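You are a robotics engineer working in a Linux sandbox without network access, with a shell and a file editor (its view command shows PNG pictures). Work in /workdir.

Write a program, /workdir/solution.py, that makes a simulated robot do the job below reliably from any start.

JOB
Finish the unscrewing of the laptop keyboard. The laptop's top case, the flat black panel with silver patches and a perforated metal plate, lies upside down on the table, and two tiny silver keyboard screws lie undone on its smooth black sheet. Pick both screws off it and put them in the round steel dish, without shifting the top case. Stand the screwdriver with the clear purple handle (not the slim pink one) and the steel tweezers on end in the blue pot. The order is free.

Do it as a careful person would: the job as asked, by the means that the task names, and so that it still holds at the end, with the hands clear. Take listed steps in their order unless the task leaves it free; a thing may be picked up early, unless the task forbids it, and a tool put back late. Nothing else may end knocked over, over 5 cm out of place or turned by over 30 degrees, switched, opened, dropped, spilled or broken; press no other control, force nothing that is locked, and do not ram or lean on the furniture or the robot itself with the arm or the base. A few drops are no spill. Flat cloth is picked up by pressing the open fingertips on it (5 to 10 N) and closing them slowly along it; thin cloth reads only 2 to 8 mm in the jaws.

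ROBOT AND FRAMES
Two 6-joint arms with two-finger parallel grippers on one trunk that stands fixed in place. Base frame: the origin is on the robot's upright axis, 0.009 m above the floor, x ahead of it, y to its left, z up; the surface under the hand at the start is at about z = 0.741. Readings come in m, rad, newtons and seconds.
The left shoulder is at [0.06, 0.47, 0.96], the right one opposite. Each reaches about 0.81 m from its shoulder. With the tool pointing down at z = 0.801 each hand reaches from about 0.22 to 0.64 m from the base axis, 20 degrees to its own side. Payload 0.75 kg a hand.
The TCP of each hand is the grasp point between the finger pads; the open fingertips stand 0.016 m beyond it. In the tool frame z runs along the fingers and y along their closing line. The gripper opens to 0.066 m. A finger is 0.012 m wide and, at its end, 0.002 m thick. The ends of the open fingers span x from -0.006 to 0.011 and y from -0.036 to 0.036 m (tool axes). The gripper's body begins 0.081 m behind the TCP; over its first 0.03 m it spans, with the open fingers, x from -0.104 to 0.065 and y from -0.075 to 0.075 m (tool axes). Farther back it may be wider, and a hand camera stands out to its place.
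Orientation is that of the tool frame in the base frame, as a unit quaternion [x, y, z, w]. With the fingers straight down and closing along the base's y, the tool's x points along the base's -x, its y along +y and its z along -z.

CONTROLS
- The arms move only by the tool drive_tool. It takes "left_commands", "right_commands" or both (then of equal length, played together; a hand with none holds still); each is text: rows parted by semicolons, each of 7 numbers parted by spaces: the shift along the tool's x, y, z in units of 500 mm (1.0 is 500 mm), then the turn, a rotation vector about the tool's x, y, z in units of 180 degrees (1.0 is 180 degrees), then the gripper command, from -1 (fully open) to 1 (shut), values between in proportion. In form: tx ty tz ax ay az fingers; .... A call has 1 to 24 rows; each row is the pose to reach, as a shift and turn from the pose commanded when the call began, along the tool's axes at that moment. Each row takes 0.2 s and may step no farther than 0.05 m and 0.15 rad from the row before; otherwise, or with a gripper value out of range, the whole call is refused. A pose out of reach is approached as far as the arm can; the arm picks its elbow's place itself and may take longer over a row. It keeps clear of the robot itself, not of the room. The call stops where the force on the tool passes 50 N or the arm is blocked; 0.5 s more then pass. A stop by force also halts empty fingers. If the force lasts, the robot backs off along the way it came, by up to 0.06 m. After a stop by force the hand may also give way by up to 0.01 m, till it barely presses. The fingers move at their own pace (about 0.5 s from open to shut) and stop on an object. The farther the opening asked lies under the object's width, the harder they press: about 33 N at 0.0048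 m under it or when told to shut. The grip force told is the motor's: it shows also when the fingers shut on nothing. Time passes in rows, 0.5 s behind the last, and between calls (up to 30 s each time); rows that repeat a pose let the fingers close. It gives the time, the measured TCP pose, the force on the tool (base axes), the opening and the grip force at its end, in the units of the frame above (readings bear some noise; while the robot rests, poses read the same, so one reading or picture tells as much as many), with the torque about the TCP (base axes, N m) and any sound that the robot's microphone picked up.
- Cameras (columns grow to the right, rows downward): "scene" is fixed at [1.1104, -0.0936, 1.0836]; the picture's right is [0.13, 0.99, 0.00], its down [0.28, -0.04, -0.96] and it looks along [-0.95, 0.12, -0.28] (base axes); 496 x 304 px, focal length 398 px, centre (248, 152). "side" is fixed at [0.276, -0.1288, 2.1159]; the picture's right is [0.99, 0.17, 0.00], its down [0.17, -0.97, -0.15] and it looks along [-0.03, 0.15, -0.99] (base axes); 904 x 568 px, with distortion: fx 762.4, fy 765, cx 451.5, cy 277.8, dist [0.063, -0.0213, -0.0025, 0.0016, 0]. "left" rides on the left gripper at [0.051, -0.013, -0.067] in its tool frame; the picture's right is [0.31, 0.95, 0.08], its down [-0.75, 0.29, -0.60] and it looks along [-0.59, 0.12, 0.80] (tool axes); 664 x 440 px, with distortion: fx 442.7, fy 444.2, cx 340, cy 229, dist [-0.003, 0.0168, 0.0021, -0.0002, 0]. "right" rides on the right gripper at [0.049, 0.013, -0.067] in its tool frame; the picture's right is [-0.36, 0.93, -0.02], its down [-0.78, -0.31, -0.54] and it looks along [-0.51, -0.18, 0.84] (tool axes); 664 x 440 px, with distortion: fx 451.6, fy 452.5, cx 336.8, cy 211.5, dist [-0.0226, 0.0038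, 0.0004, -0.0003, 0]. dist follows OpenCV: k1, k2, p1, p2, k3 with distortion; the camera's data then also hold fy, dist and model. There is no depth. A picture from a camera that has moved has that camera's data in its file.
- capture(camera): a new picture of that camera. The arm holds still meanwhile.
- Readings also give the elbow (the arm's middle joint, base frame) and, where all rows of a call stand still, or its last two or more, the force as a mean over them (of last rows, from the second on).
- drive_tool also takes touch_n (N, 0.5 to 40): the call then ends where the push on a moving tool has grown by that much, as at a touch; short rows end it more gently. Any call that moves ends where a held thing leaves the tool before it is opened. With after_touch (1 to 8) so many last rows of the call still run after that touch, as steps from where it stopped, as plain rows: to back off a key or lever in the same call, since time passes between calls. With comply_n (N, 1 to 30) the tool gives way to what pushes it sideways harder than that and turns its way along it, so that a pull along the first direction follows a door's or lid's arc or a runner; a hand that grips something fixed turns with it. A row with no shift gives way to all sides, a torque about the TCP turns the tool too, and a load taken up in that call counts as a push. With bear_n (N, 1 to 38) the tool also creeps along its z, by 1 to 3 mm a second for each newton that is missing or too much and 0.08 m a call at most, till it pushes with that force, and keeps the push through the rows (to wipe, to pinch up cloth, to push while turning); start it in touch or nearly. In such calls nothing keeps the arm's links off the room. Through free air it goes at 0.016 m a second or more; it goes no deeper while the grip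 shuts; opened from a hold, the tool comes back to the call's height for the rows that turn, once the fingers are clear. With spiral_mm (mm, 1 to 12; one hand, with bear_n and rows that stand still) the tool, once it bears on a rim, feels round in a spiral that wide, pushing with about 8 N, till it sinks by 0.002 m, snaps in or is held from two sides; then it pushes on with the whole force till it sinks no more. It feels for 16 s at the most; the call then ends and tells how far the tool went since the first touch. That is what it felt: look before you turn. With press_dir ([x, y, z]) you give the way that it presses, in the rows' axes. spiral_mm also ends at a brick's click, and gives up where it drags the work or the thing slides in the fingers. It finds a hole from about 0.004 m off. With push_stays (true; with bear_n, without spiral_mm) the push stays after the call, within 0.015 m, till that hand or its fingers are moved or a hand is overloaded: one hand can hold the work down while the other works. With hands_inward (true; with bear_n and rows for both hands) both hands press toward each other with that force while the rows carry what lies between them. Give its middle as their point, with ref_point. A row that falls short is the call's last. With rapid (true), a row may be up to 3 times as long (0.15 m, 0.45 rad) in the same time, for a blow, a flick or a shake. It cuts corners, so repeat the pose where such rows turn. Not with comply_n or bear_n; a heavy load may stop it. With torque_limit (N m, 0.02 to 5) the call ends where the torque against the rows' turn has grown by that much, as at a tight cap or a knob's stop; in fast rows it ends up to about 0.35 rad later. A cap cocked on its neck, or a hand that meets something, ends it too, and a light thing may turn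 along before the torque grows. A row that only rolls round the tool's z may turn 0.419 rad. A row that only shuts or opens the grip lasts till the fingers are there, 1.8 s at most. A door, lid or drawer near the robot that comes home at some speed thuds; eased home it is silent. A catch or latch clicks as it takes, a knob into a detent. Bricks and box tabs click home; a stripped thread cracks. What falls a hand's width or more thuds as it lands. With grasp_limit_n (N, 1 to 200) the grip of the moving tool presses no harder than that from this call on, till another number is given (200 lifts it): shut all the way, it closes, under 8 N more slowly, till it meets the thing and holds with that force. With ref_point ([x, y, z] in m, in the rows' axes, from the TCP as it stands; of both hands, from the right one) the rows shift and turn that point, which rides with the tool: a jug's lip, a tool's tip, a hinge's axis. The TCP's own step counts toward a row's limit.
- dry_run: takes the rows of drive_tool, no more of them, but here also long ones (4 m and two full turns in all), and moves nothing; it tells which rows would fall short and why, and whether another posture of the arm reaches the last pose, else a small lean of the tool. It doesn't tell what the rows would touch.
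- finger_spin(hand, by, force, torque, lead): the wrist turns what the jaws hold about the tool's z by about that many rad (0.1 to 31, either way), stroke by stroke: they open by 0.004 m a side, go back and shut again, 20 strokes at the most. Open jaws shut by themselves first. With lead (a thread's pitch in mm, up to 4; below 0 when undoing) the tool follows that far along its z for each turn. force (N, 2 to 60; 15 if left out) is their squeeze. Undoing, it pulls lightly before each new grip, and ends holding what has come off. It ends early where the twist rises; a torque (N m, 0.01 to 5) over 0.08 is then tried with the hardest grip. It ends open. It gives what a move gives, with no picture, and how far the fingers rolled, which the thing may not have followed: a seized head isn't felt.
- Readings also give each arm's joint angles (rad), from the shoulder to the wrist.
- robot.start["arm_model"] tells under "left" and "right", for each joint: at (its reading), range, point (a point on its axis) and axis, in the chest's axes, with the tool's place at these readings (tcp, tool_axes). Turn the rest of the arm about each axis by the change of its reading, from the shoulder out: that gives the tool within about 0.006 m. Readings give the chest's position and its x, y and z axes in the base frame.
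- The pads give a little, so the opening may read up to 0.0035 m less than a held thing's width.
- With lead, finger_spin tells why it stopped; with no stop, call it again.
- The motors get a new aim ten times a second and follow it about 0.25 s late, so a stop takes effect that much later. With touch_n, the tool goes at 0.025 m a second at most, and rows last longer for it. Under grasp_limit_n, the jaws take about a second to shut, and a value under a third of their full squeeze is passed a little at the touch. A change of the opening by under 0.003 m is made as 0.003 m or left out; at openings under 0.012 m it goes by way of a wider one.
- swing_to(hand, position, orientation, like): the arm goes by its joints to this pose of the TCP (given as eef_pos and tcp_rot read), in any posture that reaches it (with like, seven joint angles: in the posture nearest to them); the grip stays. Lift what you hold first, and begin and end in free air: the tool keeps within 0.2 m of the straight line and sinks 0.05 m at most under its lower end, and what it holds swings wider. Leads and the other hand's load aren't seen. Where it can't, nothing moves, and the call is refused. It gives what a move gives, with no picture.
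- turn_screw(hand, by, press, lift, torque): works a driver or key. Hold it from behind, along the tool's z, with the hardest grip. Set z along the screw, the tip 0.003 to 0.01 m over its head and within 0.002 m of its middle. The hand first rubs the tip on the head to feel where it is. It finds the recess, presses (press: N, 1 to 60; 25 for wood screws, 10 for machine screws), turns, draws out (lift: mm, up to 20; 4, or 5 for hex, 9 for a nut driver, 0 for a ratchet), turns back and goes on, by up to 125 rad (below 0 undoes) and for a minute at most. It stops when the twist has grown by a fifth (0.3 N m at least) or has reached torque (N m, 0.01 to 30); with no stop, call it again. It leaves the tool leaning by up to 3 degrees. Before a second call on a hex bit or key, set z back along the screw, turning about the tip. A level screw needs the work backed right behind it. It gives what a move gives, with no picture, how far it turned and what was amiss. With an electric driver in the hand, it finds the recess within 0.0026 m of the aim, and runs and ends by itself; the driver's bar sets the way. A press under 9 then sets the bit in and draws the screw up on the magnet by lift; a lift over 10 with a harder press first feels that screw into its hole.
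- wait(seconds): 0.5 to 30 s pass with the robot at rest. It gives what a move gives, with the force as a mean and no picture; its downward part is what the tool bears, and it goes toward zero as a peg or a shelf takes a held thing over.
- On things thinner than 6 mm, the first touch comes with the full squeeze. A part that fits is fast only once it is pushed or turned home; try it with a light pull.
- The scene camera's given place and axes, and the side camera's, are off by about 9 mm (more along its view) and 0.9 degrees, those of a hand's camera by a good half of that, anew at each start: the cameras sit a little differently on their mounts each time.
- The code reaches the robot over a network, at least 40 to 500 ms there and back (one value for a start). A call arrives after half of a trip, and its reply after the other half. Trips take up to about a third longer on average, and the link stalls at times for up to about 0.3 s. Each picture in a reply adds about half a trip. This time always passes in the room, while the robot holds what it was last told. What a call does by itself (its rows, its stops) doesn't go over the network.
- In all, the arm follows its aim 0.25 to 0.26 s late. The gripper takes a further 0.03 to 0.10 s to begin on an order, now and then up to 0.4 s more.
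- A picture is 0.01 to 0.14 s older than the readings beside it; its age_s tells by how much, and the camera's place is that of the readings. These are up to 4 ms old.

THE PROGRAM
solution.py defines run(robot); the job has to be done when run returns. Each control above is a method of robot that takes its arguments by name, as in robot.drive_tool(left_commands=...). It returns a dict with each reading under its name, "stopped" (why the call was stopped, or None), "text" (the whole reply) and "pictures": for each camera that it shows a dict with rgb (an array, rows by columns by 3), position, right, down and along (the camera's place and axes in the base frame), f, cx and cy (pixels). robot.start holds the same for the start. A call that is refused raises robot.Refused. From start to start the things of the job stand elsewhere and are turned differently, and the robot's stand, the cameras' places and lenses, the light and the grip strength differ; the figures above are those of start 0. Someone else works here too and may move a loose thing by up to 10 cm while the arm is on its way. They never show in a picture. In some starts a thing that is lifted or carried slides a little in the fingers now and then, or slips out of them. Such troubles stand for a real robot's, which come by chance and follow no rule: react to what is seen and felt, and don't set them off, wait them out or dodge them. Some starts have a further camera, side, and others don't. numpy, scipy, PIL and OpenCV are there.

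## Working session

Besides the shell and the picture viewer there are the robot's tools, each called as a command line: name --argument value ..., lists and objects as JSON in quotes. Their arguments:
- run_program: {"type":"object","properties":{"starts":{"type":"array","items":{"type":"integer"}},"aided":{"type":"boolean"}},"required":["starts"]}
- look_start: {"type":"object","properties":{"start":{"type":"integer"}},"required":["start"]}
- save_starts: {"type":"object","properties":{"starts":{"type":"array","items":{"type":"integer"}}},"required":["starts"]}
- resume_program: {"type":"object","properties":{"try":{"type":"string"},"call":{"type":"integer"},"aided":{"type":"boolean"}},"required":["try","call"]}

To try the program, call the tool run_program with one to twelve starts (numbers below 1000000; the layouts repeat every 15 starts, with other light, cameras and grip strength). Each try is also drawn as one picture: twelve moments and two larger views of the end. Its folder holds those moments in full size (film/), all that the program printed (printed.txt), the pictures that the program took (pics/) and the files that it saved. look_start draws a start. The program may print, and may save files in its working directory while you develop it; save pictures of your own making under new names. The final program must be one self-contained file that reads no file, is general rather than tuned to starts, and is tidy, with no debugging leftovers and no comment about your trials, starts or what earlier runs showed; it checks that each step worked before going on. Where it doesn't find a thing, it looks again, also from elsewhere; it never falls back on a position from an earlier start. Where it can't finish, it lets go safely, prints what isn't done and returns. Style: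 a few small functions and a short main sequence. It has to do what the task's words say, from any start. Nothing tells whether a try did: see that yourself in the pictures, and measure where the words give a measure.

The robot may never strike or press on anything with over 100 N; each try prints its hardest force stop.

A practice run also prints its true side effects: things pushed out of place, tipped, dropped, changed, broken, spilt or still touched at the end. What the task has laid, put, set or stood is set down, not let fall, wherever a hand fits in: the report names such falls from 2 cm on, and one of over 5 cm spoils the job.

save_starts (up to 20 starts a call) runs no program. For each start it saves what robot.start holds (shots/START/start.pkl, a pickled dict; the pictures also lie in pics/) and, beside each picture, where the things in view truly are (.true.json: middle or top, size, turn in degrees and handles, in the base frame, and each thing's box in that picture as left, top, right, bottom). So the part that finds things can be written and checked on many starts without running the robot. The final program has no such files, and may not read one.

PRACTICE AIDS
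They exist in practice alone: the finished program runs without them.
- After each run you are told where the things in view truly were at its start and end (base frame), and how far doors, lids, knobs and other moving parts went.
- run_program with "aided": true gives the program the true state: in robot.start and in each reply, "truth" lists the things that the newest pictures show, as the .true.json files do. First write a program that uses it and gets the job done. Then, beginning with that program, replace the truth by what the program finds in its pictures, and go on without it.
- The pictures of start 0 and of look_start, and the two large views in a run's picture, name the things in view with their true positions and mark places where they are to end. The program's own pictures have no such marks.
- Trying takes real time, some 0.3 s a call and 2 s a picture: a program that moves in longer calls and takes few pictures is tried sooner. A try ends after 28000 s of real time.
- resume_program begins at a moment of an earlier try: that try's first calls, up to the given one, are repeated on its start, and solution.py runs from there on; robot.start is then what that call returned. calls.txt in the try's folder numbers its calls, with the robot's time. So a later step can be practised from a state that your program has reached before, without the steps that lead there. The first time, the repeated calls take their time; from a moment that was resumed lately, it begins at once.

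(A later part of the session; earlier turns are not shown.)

```bash
cd /workdir && wc -l parts/*.py && cat dev/build.py && cat parts/a_kin.py parts/b_view.py
```

```text
   86 parts/a_kin.py
  196 parts/b_view.py
  112 parts/c_find.py
  181 parts/d_arm.py
  184 parts/e_bench.py
  103 parts/f_screws.py
  161 parts/g_tools.py
   51 parts/h_main.py
 1074 total
import glob,sys,re
src=''.join(open(f).read() for f in sorted(glob.glob('/workdir/parts/*.py')))
if sys.argv[1]=='final':
    src=''.join(l for l in src.splitlines(True) if not l.lstrip().startswith('trace(') and '# dev' not in l)
    assert not re.search(r'\btrace\(|\btruly\(',src)
else:
    src+=''.join(open(f).read() for f in sys.argv[2:])+open('/workdir/dev/wrap.py').read()
compile(src,'solution.py','exec');open('/workdir/solution.py','w').write(src);print(len(src.splitlines()),'lines, longest',max(map(len,src.splitlines())))
from collections import namedtuple
from functools import cached_property

import cv2
import numpy as np
from scipy.ndimage import map_coordinates
from scipy.optimize import least_squares, minimize
from scipy.spatial.transform import Rotation

X, Y, Z = np.eye(3)
DOWN = np.diag([-1.0, 1.0, -1.0])

UPPER_ARM, FOREARM, HAND = np.array([0.0595, 0.0, 0.3]), 0.3, 0.2
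LOWEST = np.radians([-175, -104, 2, -175, -105, -175])
HIGHEST = np.radians([175, 70, 178, 175, 126, 175])
SHOULDER = np.eye(6)[1]
TIP = np.array([0.002, 0.0, 0.016])
OPEN, EMPTY = 0.066, 0.0012
TABLE, SHEET, RIM, POT_FLOOR, DISH_FLOOR = 0.75, 0.0055, 0.085, 0.003, 0.002


def turn(axis, angle):
    """Rotation matrices about an axis, for one angle or an array of them."""
    vectors = np.asarray(angle, float)[..., None] * axis
    return Rotation.from_rotvec(vectors.reshape(-1, 3)).as_matrix().reshape(vectors.shape + (3,))


def level(angle):
    return np.stack([np.cos(angle), np.sin(angle), np.zeros_like(angle)], -1)


def apart(a, b):
    """Distance as seen from above."""
    return np.linalg.norm((a - b)[..., :2], axis=-1)


def ramp(value, low, high):
    return np.clip((value - low) / (high - low), 0, 1)


def choices(*values):
    """Every combination of the values, as one flat array for each."""
    return [grid.ravel() for grid in np.meshgrid(*values, indexing="ij")]


def forward(shoulder, q):
    """Tool position and rotation for joint angles."""
    q = np.moveaxis(q, -1, 0)
    upper = turn(Z, q[0]) @ turn(Y, q[1])
    fore = upper @ turn(Y, q[2])
    tool = fore @ turn(Z, q[3]) @ turn(Y, q[4]) @ turn(Z, q[5])
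    return shoulder + upper @ UPPER_ARM + FOREARM * fore[..., 2] + HAND * tool[..., 2], tool


def inverse(shoulder, position, rotation, flip=1):
    """Joint angles for tool poses, NaN where they are out of reach."""
    x, y, z = np.moveaxis(position - HAND * rotation[..., 2] - shoulder, -1, 0)
    upper, crook = np.linalg.norm(UPPER_ARM), np.arctan2(UPPER_ARM[0], UPPER_ARM[2])
    cosine = (x * x + y * y + z * z - upper**2 - FOREARM**2) / (2 * upper * FOREARM)
    bend = np.arccos(np.where(abs(cosine) <= 1, cosine, np.nan))
    waist = np.arctan2(y, x)
    lift = np.arctan2(np.hypot(x, y), z) - np.arctan2(FOREARM * np.sin(bend), upper + FOREARM * cosine) - crook
    wrist = turn(Y, -np.nan_to_num(lift + bend + crook)) @ turn(Z, -waist) @ rotation
    return np.stack([waist, lift, bend + crook,
                     np.arctan2(flip * wrist[..., 1, 2], flip * wrist[..., 0, 2]),
                     flip * np.arccos(np.clip(wrist[..., 2, 2], -1, 1)),
                     np.arctan2(flip * wrist[..., 2, 1], -flip * wrist[..., 2, 0])], -1)


def load(q):
    """Torques of the arm's own weight on its joints, in N m."""
    _, lift, elbow, roll, pitch, _ = np.moveaxis(q, -1, 0)
    sine, cosine = np.sin(lift + elbow), np.cos(lift + elbow)
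    fore = 4.2 * sine + 1.1 * (sine * np.cos(pitch) + cosine * np.cos(roll) * np.sin(pitch))
    return np.stack([0 * fore, 6.6 * np.sin(lift + 0.15) + fore, fore, -1.1 * sine * np.sin(roll) * np.sin(pitch),
                     1.1 * (cosine * np.sin(pitch) + sine * np.cos(roll) * np.cos(pitch)), 0 * fore], -1)


def true_angles(q, errors):
    return q + errors[..., :6] + errors[..., 12:] * load(q)


def fingertips(shoulder, q, errors):
    """Where the fingertips truly are at these joint readings, and how the hand is turned."""
    position, rotation = forward(shoulder, true_angles(q, errors))
    return position + rotation @ TIP, rotation


# ---------------------------------------------------------------- pictures and self-calibration

FINGER = np.array([[.0131, .0149, -.014], [.0069, .0022, .016], [.0069, 0, .016], [-.0028, 0, .016],
                   [-.0133, .0028, -.014]])
WOOD, OTHER, STEEL, BRIGHT, DARK, BLUE, PURPLE, SURELY_WOOD = MATERIALS = range(8)
# Spread of the unknowns of one arm: joint offsets, the camera's turn and shift, the joints' give under load.
SPREAD = np.array([.005, .012, .015, .03, .03, .03] + [.006] * 3 + [.0003] * 3 + [0, .003, .005, .02, .02, 0])


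def fingers(width):
    """Outlines of the two fingertips in the tool frame."""
    return [((FINGER + Y * width / 2) * [1, side, 1])[::side] for side in (1, -1)]


def wood(rgb):
    r, g, b = np.moveaxis(rgb.astype(np.float32) + 6, -1, 0)
    return (r > 1.4 * g) & (g > 1.2 * b)


def brightness(rgb):
    return np.log(rgb.mean(-1, dtype=np.float32) + 15)


class View:
    """A picture from a hand camera, with the camera's place as calibrated."""

    def __init__(self, picture, arm):
        self.rgb, self.arm, self.q, self.width = picture["rgb"], arm, arm.q, arm.width
        self.focal = np.array([picture["f"], picture.get("fy", picture["f"])])
        self.middle = np.array([picture["cx"], picture["cy"]])
        self.dist = picture.get("dist", np.zeros(5))
        position, rotation = forward(arm.shoulder, arm.q)
        self.mount = rotation.T @ (picture["position"] - position)
        self.mount_axes = rotation.T @ np.column_stack([picture[k] for k in ("right", "down", "along")])
        self.position, self.axes = camera_pose(arm.shoulder, arm.q, arm.errors, self.mount + arm.bracket, self.mount_axes)

    def pixels(self, local):
        x, y = np.moveaxis(np.clip(local[..., :2] / np.maximum(local[..., 2:], 1e-6), -1.6, 1.6), -1, 0)
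        k1, k2, p1, p2, _ = self.dist
        square = x * x + y * y
        gain = 1 + k1 * square + k2 * square**2 + 2 * p1 * y + 2 * p2 * x
        return np.stack([x * gain + p2 * square, y * gain + p1 * square], -1) * self.focal + self.middle

    def project(self, points):
        return self.pixels((points - self.position) @ self.axes)

    def project_tool(self, points):
        return self.pixels((points - self.mount - self.arm.bracket) @ self.mount_axes)

    def clear(self, width=None):
        """Mask of the pixels that the fingers leave free."""
        mask = np.zeros(self.rgb.shape[:2], np.uint8)
        mask[3:-3, 3:-3] = 1
        for outline in map(self.project_tool, fingers(width or self.width)):
            outline[[0, 4]] += 20 * (outline[[0, 4]] - outline[[1, 3]])
            cv2.fillPoly(mask, [np.int32(outline)], 0)
        return cv2.erode(mask, np.ones((9, 9)))

    @cached_property
    def materials(self):
        """How much each pixel looks like each material. The fingers tell the white balance and the wood the exposure."""
        cast = np.log(np.median(self.rgb[self.clear() == 0], 0) + 2) - [0.11, 0, -0.11]
        r, g, b = np.moveaxis(np.float32(np.log(self.rgb + 4.0) - np.clip(cast - cast.mean(), -0.1, 0.1)), -1, 0)
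        light = self.rgb.mean(-1) / np.clip(np.median(np.append(self.rgb[wood(self.rgb) & (self.clear() > 0), 0], 140)), 110, 200)
        warmth_nearby = cv2.morphologyEx(cv2.GaussianBlur(r - b, (0, 0), 2), cv2.MORPH_CLOSE, np.ones((31, 31)))
        other = ramp((r - b) / np.clip(warmth_nearby, np.interp(r, [3.8, 4.6], [1, 0.4]), 1), 0.8, 0.35)
        green, bright = g - (r + b) / 2, ramp(light, 0.55, 1.1)
        pale, violet = other * ramp(b - r, 0.65, 0.35) * ramp(green, 0.25, 0.12), ramp(green, -0.04, -0.14)
        return np.uint8(255 * np.stack([1 - other, other, pale * (1 - violet) * ramp(light, 0.4, 0.72), other * bright,
                                        other * (1 - bright), ramp(b - r, 0.05, 0.4) * ramp(light, 0.75, 0.45),
                                        pale * violet * ramp(b, 3.2, 3.7), wood(self.rgb)], -1))

    def sample(self, points, image):
        """The image's values at a grid of points in the room, and which of them the picture shows."""
        where = self.project(points).astype(np.float32)
        return cv2.remap(image, where, None, cv2.INTER_LINEAR), cv2.remap(self.clear(), where, None, cv2.INTER_NEAREST)

    def gaze(self, height):
        """Where the middle of the picture meets a level plane."""
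        return self.position + self.axes[:, 2] * (height - self.position[2]) / self.axes[2, 2]


def camera_pose(shoulder, q, errors, mount, mount_axes):
    position, rotation = forward(shoulder, true_angles(q, errors))
    twist = Rotation.from_rotvec(errors[..., 6:9]).as_matrix()
    local = TIP[:, None] + twist @ (mount + errors[..., 9:12] - TIP)[..., None]
    return position + (rotation @ local)[..., 0], rotation @ twist @ mount_axes


def grid(centre, half_length, half_width, step, angle=0.0):
    """A level grid of points whose columns run along the angle."""
    along, across = (np.arange(-round(half / step), round(half / step) + 1) * step for half in (half_length, half_width))
    return centre + along[None, :, None] * level(angle) + across[:, None, None] * level(angle + np.pi / 2)


def fit_bracket(views):
    """How far the camera sits from its stated place, by where the open fingers show in its pictures."""
    light = np.percentile([view.rgb.max(2) for view in views], 80, axis=0).clip(0, 110) + 10.0
    edges = np.array([[a + (b - a) * f, a + (b - a) * (f + 0.01)]
                      for outline in fingers(OPEN) for a, b in zip(outline, outline[1:])
                      if np.linalg.norm(a - b) > 0.005 for f in np.linspace(0.08, 0.92, 10)])

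    def contrast(shift, image, gap):
        start, end = np.moveaxis(views[0].project_tool(edges - shift), 1, 0)
        normal = (end - start)[:, ::-1] * [-gap, gap] / np.linalg.norm(end - start, axis=1, keepdims=True)
        inside, outside = (map_coordinates(image, p.T[::-1], order=1, mode="nearest") for p in (start - normal, start + normal))
        return np.mean(inside - outside)

    shift = np.zeros(3)
    for gap in (24, 12, 6, 3, 1.5):
        image = cv2.GaussianBlur(light if gap < 4 else np.log(light), (0, 0), gap)
        options = dict(initial_simplex=shift + np.eye(4, 3, -1) * gap / 4000, xatol=3e-5, fatol=1)
        shift = minimize(contrast, shift, (image, gap), "Nelder-Mead", options=options).x
    return shift


def describe(view, height):
    """Find the picture's keypoints on its top-down image."""
    centre = view.gaze(height)
    step = np.linalg.norm(centre - view.position) / 450
    rgb, seen = view.sample(grid(centre, 360 * step, 360 * step, step), view.rgb)
    light = brightness(rgb)
    detail = np.uint8(np.clip(128 + 110 * (light - cv2.GaussianBlur(light, (0, 0), 12)), 0, 255))
    keys, view.looks = cv2.SIFT_create(1000, contrastThreshold=0.012).detectAndCompute(detail, cv2.erode(seen, np.ones((9, 9))))
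    cells = np.array([key.pt for key in keys]).reshape(-1, 2)
    view.spots = centre + (cells - 360) * step @ np.eye(2, 3)
    view.rays = (view.spots - view.position) @ view.axes
    view.on_wood = map_coordinates(cv2.blur(np.float32(wood(rgb)), (15, 15)), cells.T[::-1], order=0) > 0.8


def match(a, b):
    """Up to twenty pairs of keypoints that two pictures share."""
    if min(len(a.spots), len(b.spots)) < 8:
        return []
    pairs = np.array([(best.queryIdx, best.trainIdx) for best, second in cv2.BFMatcher().knnMatch(a.looks, b.looks, k=2)
                      if best.distance < 0.8 * second.distance], int).reshape(-1, 2)
    pairs = pairs[np.linalg.norm(a.spots[pairs[:, 0]] - b.spots[pairs[:, 1]], axis=1) < 0.09]
    for column, view in enumerate((a, b)):
        pairs = pairs[np.unique(view.spots[pairs[:, column], 0], return_index=True)[1]]
    if len(pairs) < 8:
        return []
    _, agree = cv2.findHomography(a.spots[pairs[:, 0], :2], b.spots[pairs[:, 1], :2], cv2.RANSAC, 0.003)
    if agree is None or agree.sum() < 8:
        return []
    return np.random.default_rng(0).permutation(pairs[agree[:, 0] > 0])[:20]


class Calibration:
    """Finds the arms' errors and the table's height by making overlapping pictures agree."""

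    def __init__(self, arms):
        self.arms, self.views, self.ties, self.touches, self.table = arms, [], [], [], TABLE
        self.unknowns = np.zeros(1 + 2 * len(SPREAD))

    def add(self, view):
        describe(view, self.table + SHEET)
        for index, other in enumerate(self.views):
            if np.linalg.norm(view.gaze(self.table) - other.gaze(self.table)) < 0.5:
                self.ties += [(len(self.views), index, view.rays[a], other.rays[b], view.on_wood[a]) for a, b in match(view, other)]
        self.views.append(view)

    def learn(self, views):
        for view in views:
            self.add(view)
        if self.ties:
            self.solve()

    def solve(self):
        first, second, first_ray, second_ray, on_wood = map(np.array, zip(*self.ties))
        arm, shoulder, q, mount, mount_axes = map(np.array, zip(*[
            (self.arms.index(v.arm), v.arm.shoulder, v.q, v.mount + v.arm.bracket, v.mount_axes) for v in self.views]))

        def unpack(unknowns):
            errors = unknowns[1:].reshape(2, -1) * SPREAD
            return (TABLE + 0.012 * unknowns[0], errors) + camera_pose(shoulder, q, errors[arm], mount, mount_axes)

        def misfit(unknowns):
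            table, errors, position, axes = unpack(unknowns)
            felt = [(fingertips(hand.shoulder, posture, errors[self.arms.index(hand)])[0][2] - table - height) / 0.0007
                    for hand, posture, height in self.touches]
            a, b = (np.einsum("nij,nj->ni", axes[i], ray) for i, ray in ((first, first_ray), (second, second_ray)))
            a, b = a / a[:, 2:], b / b[:, 2:]
            over_a, over_b = (position[i, 2] - table - np.where(on_wood, 0, SHEET) for i in (first, second))
            gap = position[first] - a * over_a[:, None] - position[second] + b * over_b[:, None]
            parallax, blur = np.linalg.norm(a - b, axis=1) + 1e-9, 0.001 * (over_a + over_b)
            seen = np.stack([np.cross(gap, a - b)[:, 2] / blur,
                             (gap * (a - b)).sum(1) / np.hypot(blur, parallax * np.where(on_wood, 0.001, 0.002))]) / parallax
            return np.r_[(0.5 * seen / (1 + (seen**2).sum(0))**0.3).ravel(), felt, unknowns]

        self.unknowns = least_squares(misfit, self.unknowns, ftol=1e-4).x
        self.table, errors, positions, axes = unpack(self.unknowns)
        self.arms[0].errors, self.arms[1].errors = errors
        for index, view in enumerate(self.views):
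            view.position, view.axes = positions[index], axes[index]
```

```bash
cd /workdir && cat parts/c_find.py parts/d_arm.py
```

```text
# ---------------------------------------------------------------- finding things

def box(left, right, low, high):
    """A region, as a function that tells how many mm a point lies inside it."""
    return lambda u, v: np.minimum(np.minimum(u - left, right - u), np.minimum(v - low, high - v))


def disc(radius):
    return lambda u, v: radius - np.hypot(u, v)


def around(region, near, far):
    return lambda u, v: np.minimum(-region(u, v) - near, region(u, v) + far)


def union(*regions):
    return lambda u, v: np.max([region(u, v) for region in regions], 0)


def blade(u, v):
    return np.minimum(box(-62, 62, -4.2, 4.2)(u, v), (72 - u) / 9 - abs(v))


def black_sheet(u, v):
    return np.minimum(box(-142, 142, -77, 24)(u, v), -union(PLATE, PATCHES)(u, v))


PANEL = box(-151, 151, -99, 99)
PLATE = union(box(-57, 36, -24, 24), box(-57, 85, -24, 8), box(-65, 26, -29, -13))
PATCHES = union(box(-130, -116, -38, -24), box(-4, 9, -46, -32), box(52, 73, -61, -42))
HANDLE, SHAFT = box(-67, -3, -6, 6), box(0, 66, -1.5, 1.5)

# A kind of thing: half its length and width, the heights of its outline, the least fit that counts, and its parts in mm.
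Kind = namedtuple("Kind", "name half_length half_width heights least parts")
CASE = Kind("top case", 0.151, 0.099, [SHEET], 0.18, [
    (BRIGHT, PLATE), (BRIGHT, box(-143, -77, 26, 93)), (DARK, black_sheet), (DARK, box(115, 145, 0, 70)),
    (OTHER, around(PANEL, -10, 0)), (WOOD, around(PANEL, 0, 10))])
DISH = Kind("dish", 0.058, 0.058, [0.021], 0.33, [
    (STEEL, disc(45)), (OTHER, around(disc(58), -8, 0)), (WOOD, around(disc(58), 0, 10))])
POT = Kind("pot", 0.039, 0.039, [0.03, RIM], 0.12, [
    (DARK, disc(39)), (BLUE, around(disc(39), -8, 0)), (WOOD, around(disc(39), 0, 15))])
SCREWDRIVER = Kind("screwdriver", 0.0675, 0.007, [0.006], 0.15, [
    (PURPLE, HANDLE), (OTHER, box(-67, -3, 3.5, 5.5)), (OTHER, box(-67, -3, -5.5, -3.5)), (OTHER, SHAFT),
    (WOOD, around(union(HANDLE, SHAFT), 1, 6)), (WOOD, box(5, 45, 3, 6)), (WOOD, box(5, 45, -6, -3))])
TWEEZERS = Kind("tweezers", 0.0625, 0.004, [0.003], 0.25, [
    (STEEL, blade), (STEEL, box(-60, 0, -3, 3)), (OTHER, union(box(-62, -54, -4, 4), box(50, 62, -1, 1))),
    (WOOD, union(box(-68, -63, -4, 4), around(box(55, 60, 0, 0), 3, 5))),
    (WOOD, box(-62, 62, 5, 11)), (WOOD, box(-62, 62, -11, -5))])
Found = namedtuple("Found", "centre angle score")
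HEAD, FINE = 0.003, 0.00025


def mosaic(views, points, heights):
    """A top-down map of materials; wood shows wherever it is seen at one of the heights."""
    total, weights = np.zeros(points.shape[:2] + (len(MATERIALS),), np.float32), np.full(points.shape[:2], 1e-9, np.float32)
    for view in views:
        left, top, columns, rows = cv2.boundingRect(np.uint8(apart(points, view.gaze(TABLE)) < 0.4))
        near = np.s_[top:top + rows + 1, left:left + columns + 1]
        layers, seen = zip(*(view.sample(points[near] + Z * height, view.materials) for height in heights))
        seen = np.all(seen, 0)
        layers = np.array(layers)[:, seen] / 255
        layers[..., WOOD] = layers[..., WOOD].max(0)
        weight = np.linalg.norm(points[near][seen] - view.position, axis=1)**-4
        total[near][seen] += layers.min(0) * weight[:, None]
        weights[near][seen] += weight
    return total / weights[..., None]


def best_fit(kind, views, centre, reach, step, angles):
    """The place and angle, within reach of the centre, at which all parts of the thing fit best."""
    cells = round((np.hypot(kind.half_length, kind.half_width) + 0.01) / step)
    points = grid(centre, *np.full(2, cells * step) + reach, step)
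    layers, best = cv2.split(mosaic(views, points, kind.heights)), Found(centre, 0.0, 0.0)
    for angle in [0.0] if kind.half_length == kind.half_width else angles:
        u, v, _ = np.moveaxis(1000 * grid(0, cells * step, cells * step, step, -angle), -1, 0)
        score = 1
        for material, region in kind.parts:
            stamp = np.float32(ramp(region(u, v), -500 * step, 500 * step))
            score = score * cv2.matchTemplate(layers[material], stamp / stamp.sum(), cv2.TM_CCORR)
        _, top, _, (column, row) = cv2.minMaxLoc(score)
        if top > best.score:
            best = Found(points[row + cells, column + cells], angle, top)
    return best


def find(kind, views, centre, reach):
    """Look for a thing in the pictures, first coarsely and then finely."""
    step = np.clip(kind.half_length / 32, 0.002, 0.005)
    rough = best_fit(kind, views, centre, reach, step, np.radians(np.arange(0, 360, 4)))
    angles = rough.angle + np.radians(np.add.outer([0, 180], np.arange(-3, 3.1, 0.5)).ravel())
    return best_fit(kind, views, rough.centre, 0.01, step / 4, angles)


def specks(views, points, colour, least, region=True):
    """Spots of a screw head's size that outdo their surroundings in a mix of colours, the clearest first."""
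    ring, scores = np.uint8(abs(np.hypot(*np.mgrid[-17:18, -17:18]) - 16) < 0.7), []
    spot = ramp(np.hypot(*np.mgrid[-10:11, -10:11]), 10, 5)
    for view in views:
        rgb, seen = view.sample(points, view.rgb)
        light = cv2.morphologyEx(np.float32(np.log(rgb + 15.0) @ colour), cv2.MORPH_CLOSE, np.ones((7, 7)))
        contrast = cv2.filter2D(light, -1, spot / spot.sum()) - cv2.dilate(cv2.GaussianBlur(light, (0, 0), 2), ring)
        scores.append(np.ma.array(contrast, mask=cv2.erode(seen, np.ones((9, 9))) == 0))
    score, found = np.ma.median(np.ma.stack(scores), 0).filled(0) * region, []
    tops = []  # dev
    while score.max() > least:
        tops.append(score.max())  # dev
        found.append(points[np.unravel_index(score.argmax(), score.shape)] - HEAD * Z)
        score[apart(points, found[-1]) < 0.005] = 0
    trace('specks', colour, np.array(tops), score.max())
    return found


# ---------------------------------------------------------------- moving an arm

BODY = np.vstack([np.column_stack(choices([-0.104, -0.05, 0, 0.065], [-0.075, -0.025, 0.025, 0.075], [-0.081, -0.111])),
                  np.column_stack(choices([-0.04, 0.04], [-0.04, 0.04], [-0.16, -0.23]))])
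TAPER = [(0.007, 0.002, 0.016), (0.014, 0.015, -0.014), (0.022, 0.028, -0.045), (0.025, 0.032, -0.07)]
# The share of the shoulder's friction by which a touch is taken back, so that the fingers rest lightly.
EASE = 0.75
# Where the fingertips take a thing, the hand's axes in the thing's frame, and how much of it hangs below them.
Grasp = namedtuple("Grasp", "tip rotation in_hand hanging")


class Failed(Exception):
    """A step did not work."""


class Lost(Failed):
    """A thing has to be looked for all over the table."""


def flanks(opening):
    """Points on the outside of the fingers, in the tool frame."""
    return np.vstack([np.column_stack(choices([-x, x], np.array([-1, 0, 1]) * (y + opening / 2), [z])) for x, y, z in TAPER])


def friction(q):
    return np.array([0.0025, 0.0094, 0.0065, 0.002, 0.003, 0.003]) + [0, 0.0013, 0, 0.0015, 0.0008, 0] * abs(load(q))


def sag(q):
    return np.array([0, 0.002, 0.0065, 0, 0, 0]) + [0, 0.003, 0, 0.005, 0.002, 0] * load(q)


def strain(q):
    """A cost of postures that grows toward a straight elbow and the joints' ends, and rules out a straight wrist."""
    margin = np.minimum(q - LOWEST, HIGHEST - q).min(-1)
    cost = ramp(q[..., 2], 0.8, 0.3)**2 + 0.5 * ramp(margin, 0.07, 0.02) + 0.05 * abs(q[..., [3, 5]]).sum(-1)
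    return np.where((q[..., 2] > 0.3) & (abs(q[..., 4]) > 0.2) & (margin > 0.022), cost, np.inf)


class Arm:
    def __init__(self, robot, name):
        mirror = -1 if name == "left" else 1
        self.robot, self.name = robot, name
        self.signs, self.shoulder = np.array([mirror, 1, 1, mirror, 1, mirror]), np.array([0.06, -0.47 * mirror, 0.96])
        self.errors, self.bracket = np.zeros(len(SPREAD)), np.zeros(3)
        self.read(robot.start)
        self.aim, self.opening, self.last_view, self.held = self.q, OPEN, None, None

    def read(self, reply):
        self.q = np.delete(reply[f"{self.name}_joint angles"], 2) * self.signs
        self.width, self.height = reply[f"{self.name}_width"], reply[f"{self.name}_eef_pos"][2]

    def pose(self, q=None):
        return fingertips(self.shoulder, self.q if q is None else q, self.errors)

    def solve(self, tip, rotation, flip=1):
        """Joint readings that put the fingertips there, NaN where none do."""
        q = wanted = inverse(self.shoulder, tip - rotation @ TIP, rotation, flip)
        for _ in range(3):
            q = np.nan_to_num(q)
            q = q + wanted - true_angles(q, self.errors)
        return np.where(((q > LOWEST) & (q < HIGHEST)).all(-1, keepdims=True), q, np.nan)

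    def outline(self):
        """Points on the hand and on the tool that it holds, in the tool frame."""
        points = [BODY, flanks(max(self.opening, self.width))]
        if self.held:
            points.append(TIP + np.outer(self.held.hanging * np.linspace(-0.3, 1, 10), self.held.in_hand[0]))
        return np.vstack(points)

    def snap(self):
        self.last_view = View(self.robot.capture(camera=self.name)["pictures"][self.name], self)
        return self.last_view

    def moved(self, reply, aim):
        self.read(reply)
        self.aim = self.q - sag(self.q) if reply["stopped"] else aim
        if reply["stopped"]:
            raise Failed(reply["stopped"])

    def swing(self, q):
        """Go to a posture by the joints, or in rows along the same way if the robot plans no swing."""
        aim = q - sag(q)
        position, rotation = forward(self.shoulder, aim)
        try:
            self.moved(self.robot.swing_to(hand=self.name, position=position.tolist(),
                                           orientation=Rotation.from_matrix(rotation).as_quat().tolist(),
                                           like=np.insert(q * self.signs, 2, 0).tolist()), aim)
        except self.robot.Refused:
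            for aims in np.split(np.linspace(self.aim, aim, 41)[1:], 2):
                self.drive(aims)
            trace('rows', self.q, q)

    def settle(self):
        self.read(self.robot.wait(seconds=0.7))

    def drive(self, aims, **options):
        """Send joint aims as rows of tool poses."""
        origin, axes = forward(self.shoulder, self.aim)
        positions, rotations = forward(self.shoulder, np.array(aims))
        rows = np.column_stack([(positions - origin) @ axes / 0.5, Rotation.from_matrix(axes.T @ rotations).as_rotvec() / np.pi,
                                np.full(len(aims), 1 - 2 * self.opening / OPEN)])
        options[f"{self.name}_commands"] = "; ".join(" ".join(f"{value:.6f}" for value in row) for row in rows)
        self.moved(self.robot.drive_tool(**options), aims[-1])

    def grip(self, opening, force=200):
        self.opening = opening
        self.drive([self.aim] * 6, grasp_limit_n=force)

    def release(self):
        self.grip(min(2.4 * self.width + 0.004, OPEN))
        self.held = None

    def glide(self, tip, rotation, stride=0.008, press=0.0):
        """Move the fingertips in a straight line, with aims that make up for the joints' sag and friction."""
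        start, facing = self.pose()
        share = np.linspace(0, 1, int(np.clip(np.linalg.norm(tip - start) / stride, 4, 21)))
        twist = Rotation.from_matrix(facing.T @ rotation).as_rotvec()
        path = self.solve(start + np.outer(share, tip - start), facing @ turn(twist, share), np.sign(self.q[4]))
        if np.isnan(path).any():
            raise Failed("a move is out of reach")
        aims = path - sag(path) + friction(path) * np.clip(np.gradient(path, share, axis=0) / 0.002, -1, 1)
        self.drive([*aims, aims[-1], aims[-1]] + press * self.per_metre())

    def line_up(self, tip):
        """Trim waist and wrist until the shoulder alone would bring the fingertips to the place."""
        joints = np.eye(6)[[0, 1, 4]]
        for _ in range(8):
            here = self.pose()[0]
            slopes = (self.pose(self.q + 0.001 * joints)[0] - here) / 0.001
            change = np.linalg.lstsq(slopes.T, tip - here, rcond=0.05)[0] * [1, 0, 1]
            if np.linalg.norm(change @ slopes) < 0.001:
                break
            self.drive([self.aim + np.clip(0.7 * change, -0.03, 0.03) @ joints])
        trace('line_up', _, change @ slopes * 1000)

    def per_metre(self):
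        """The turn of the shoulder that lowers the fingertips by a metre, at their present reach."""
        return SHOULDER / apart(self.pose()[0], self.shoulder)

    def hover(self, tip, rotation, height):
        self.glide(*self.pose(self.solve(tip, rotation) - height * self.per_metre()))
        self.line_up(tip)

    def lead(self):
        """How far the shoulder's aim lies below the one at which it would push neither way."""
        return (self.aim + sag(self.q) - self.q)[1]

    def touch_down(self, lowest, ease=EASE):
        """Lower the shoulder in small steps until the fingertips stop following it, then ease off."""
        heights = [self.height]
        while len(heights) < 4 or heights[-4] - heights[-1] > 0.0008 or self.lead() < friction(self.q)[1] + 0.004:
            if self.pose()[0][2] < lowest:
                raise Failed("the fingertips met nothing")
            self.drive([self.aim + 0.0035 * SHOULDER])
            heights.append(self.height)
        trace('touch', np.diff(heights) * 1000, (self.lead() - friction(self.q)[1]) * 1000)
        if ease > 0:
            self.drive([self.aim - (self.lead() + ease * friction(self.q)[1]) * SHOULDER])
            trace('eased', (self.height - heights[-1]) * 1000)
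            if self.height > heights[-1] + 0.0007:
                self.touch_down(lowest, ease - 0.4)

    def lift(self, height):
        """Rise by the shoulder alone, which drags nothing along."""
        rise = (self.lead() + friction(self.q)[1]) * SHOULDER + height * self.per_metre()
        self.drive(np.linspace(self.aim, self.aim - rise, 8)[1:])

    def set_down(self, tip, rotation):
        """From just over a place: put what is held on the surface there."""
        self.hover(tip, rotation, 0.014)
        self.touch_down(tip[2] - 0.012)
        self.check_hold()
        self.release()
        self.lift(0.06)

    def check_hold(self):
        if self.width < EMPTY:
            raise Failed("the fingers are empty")
```

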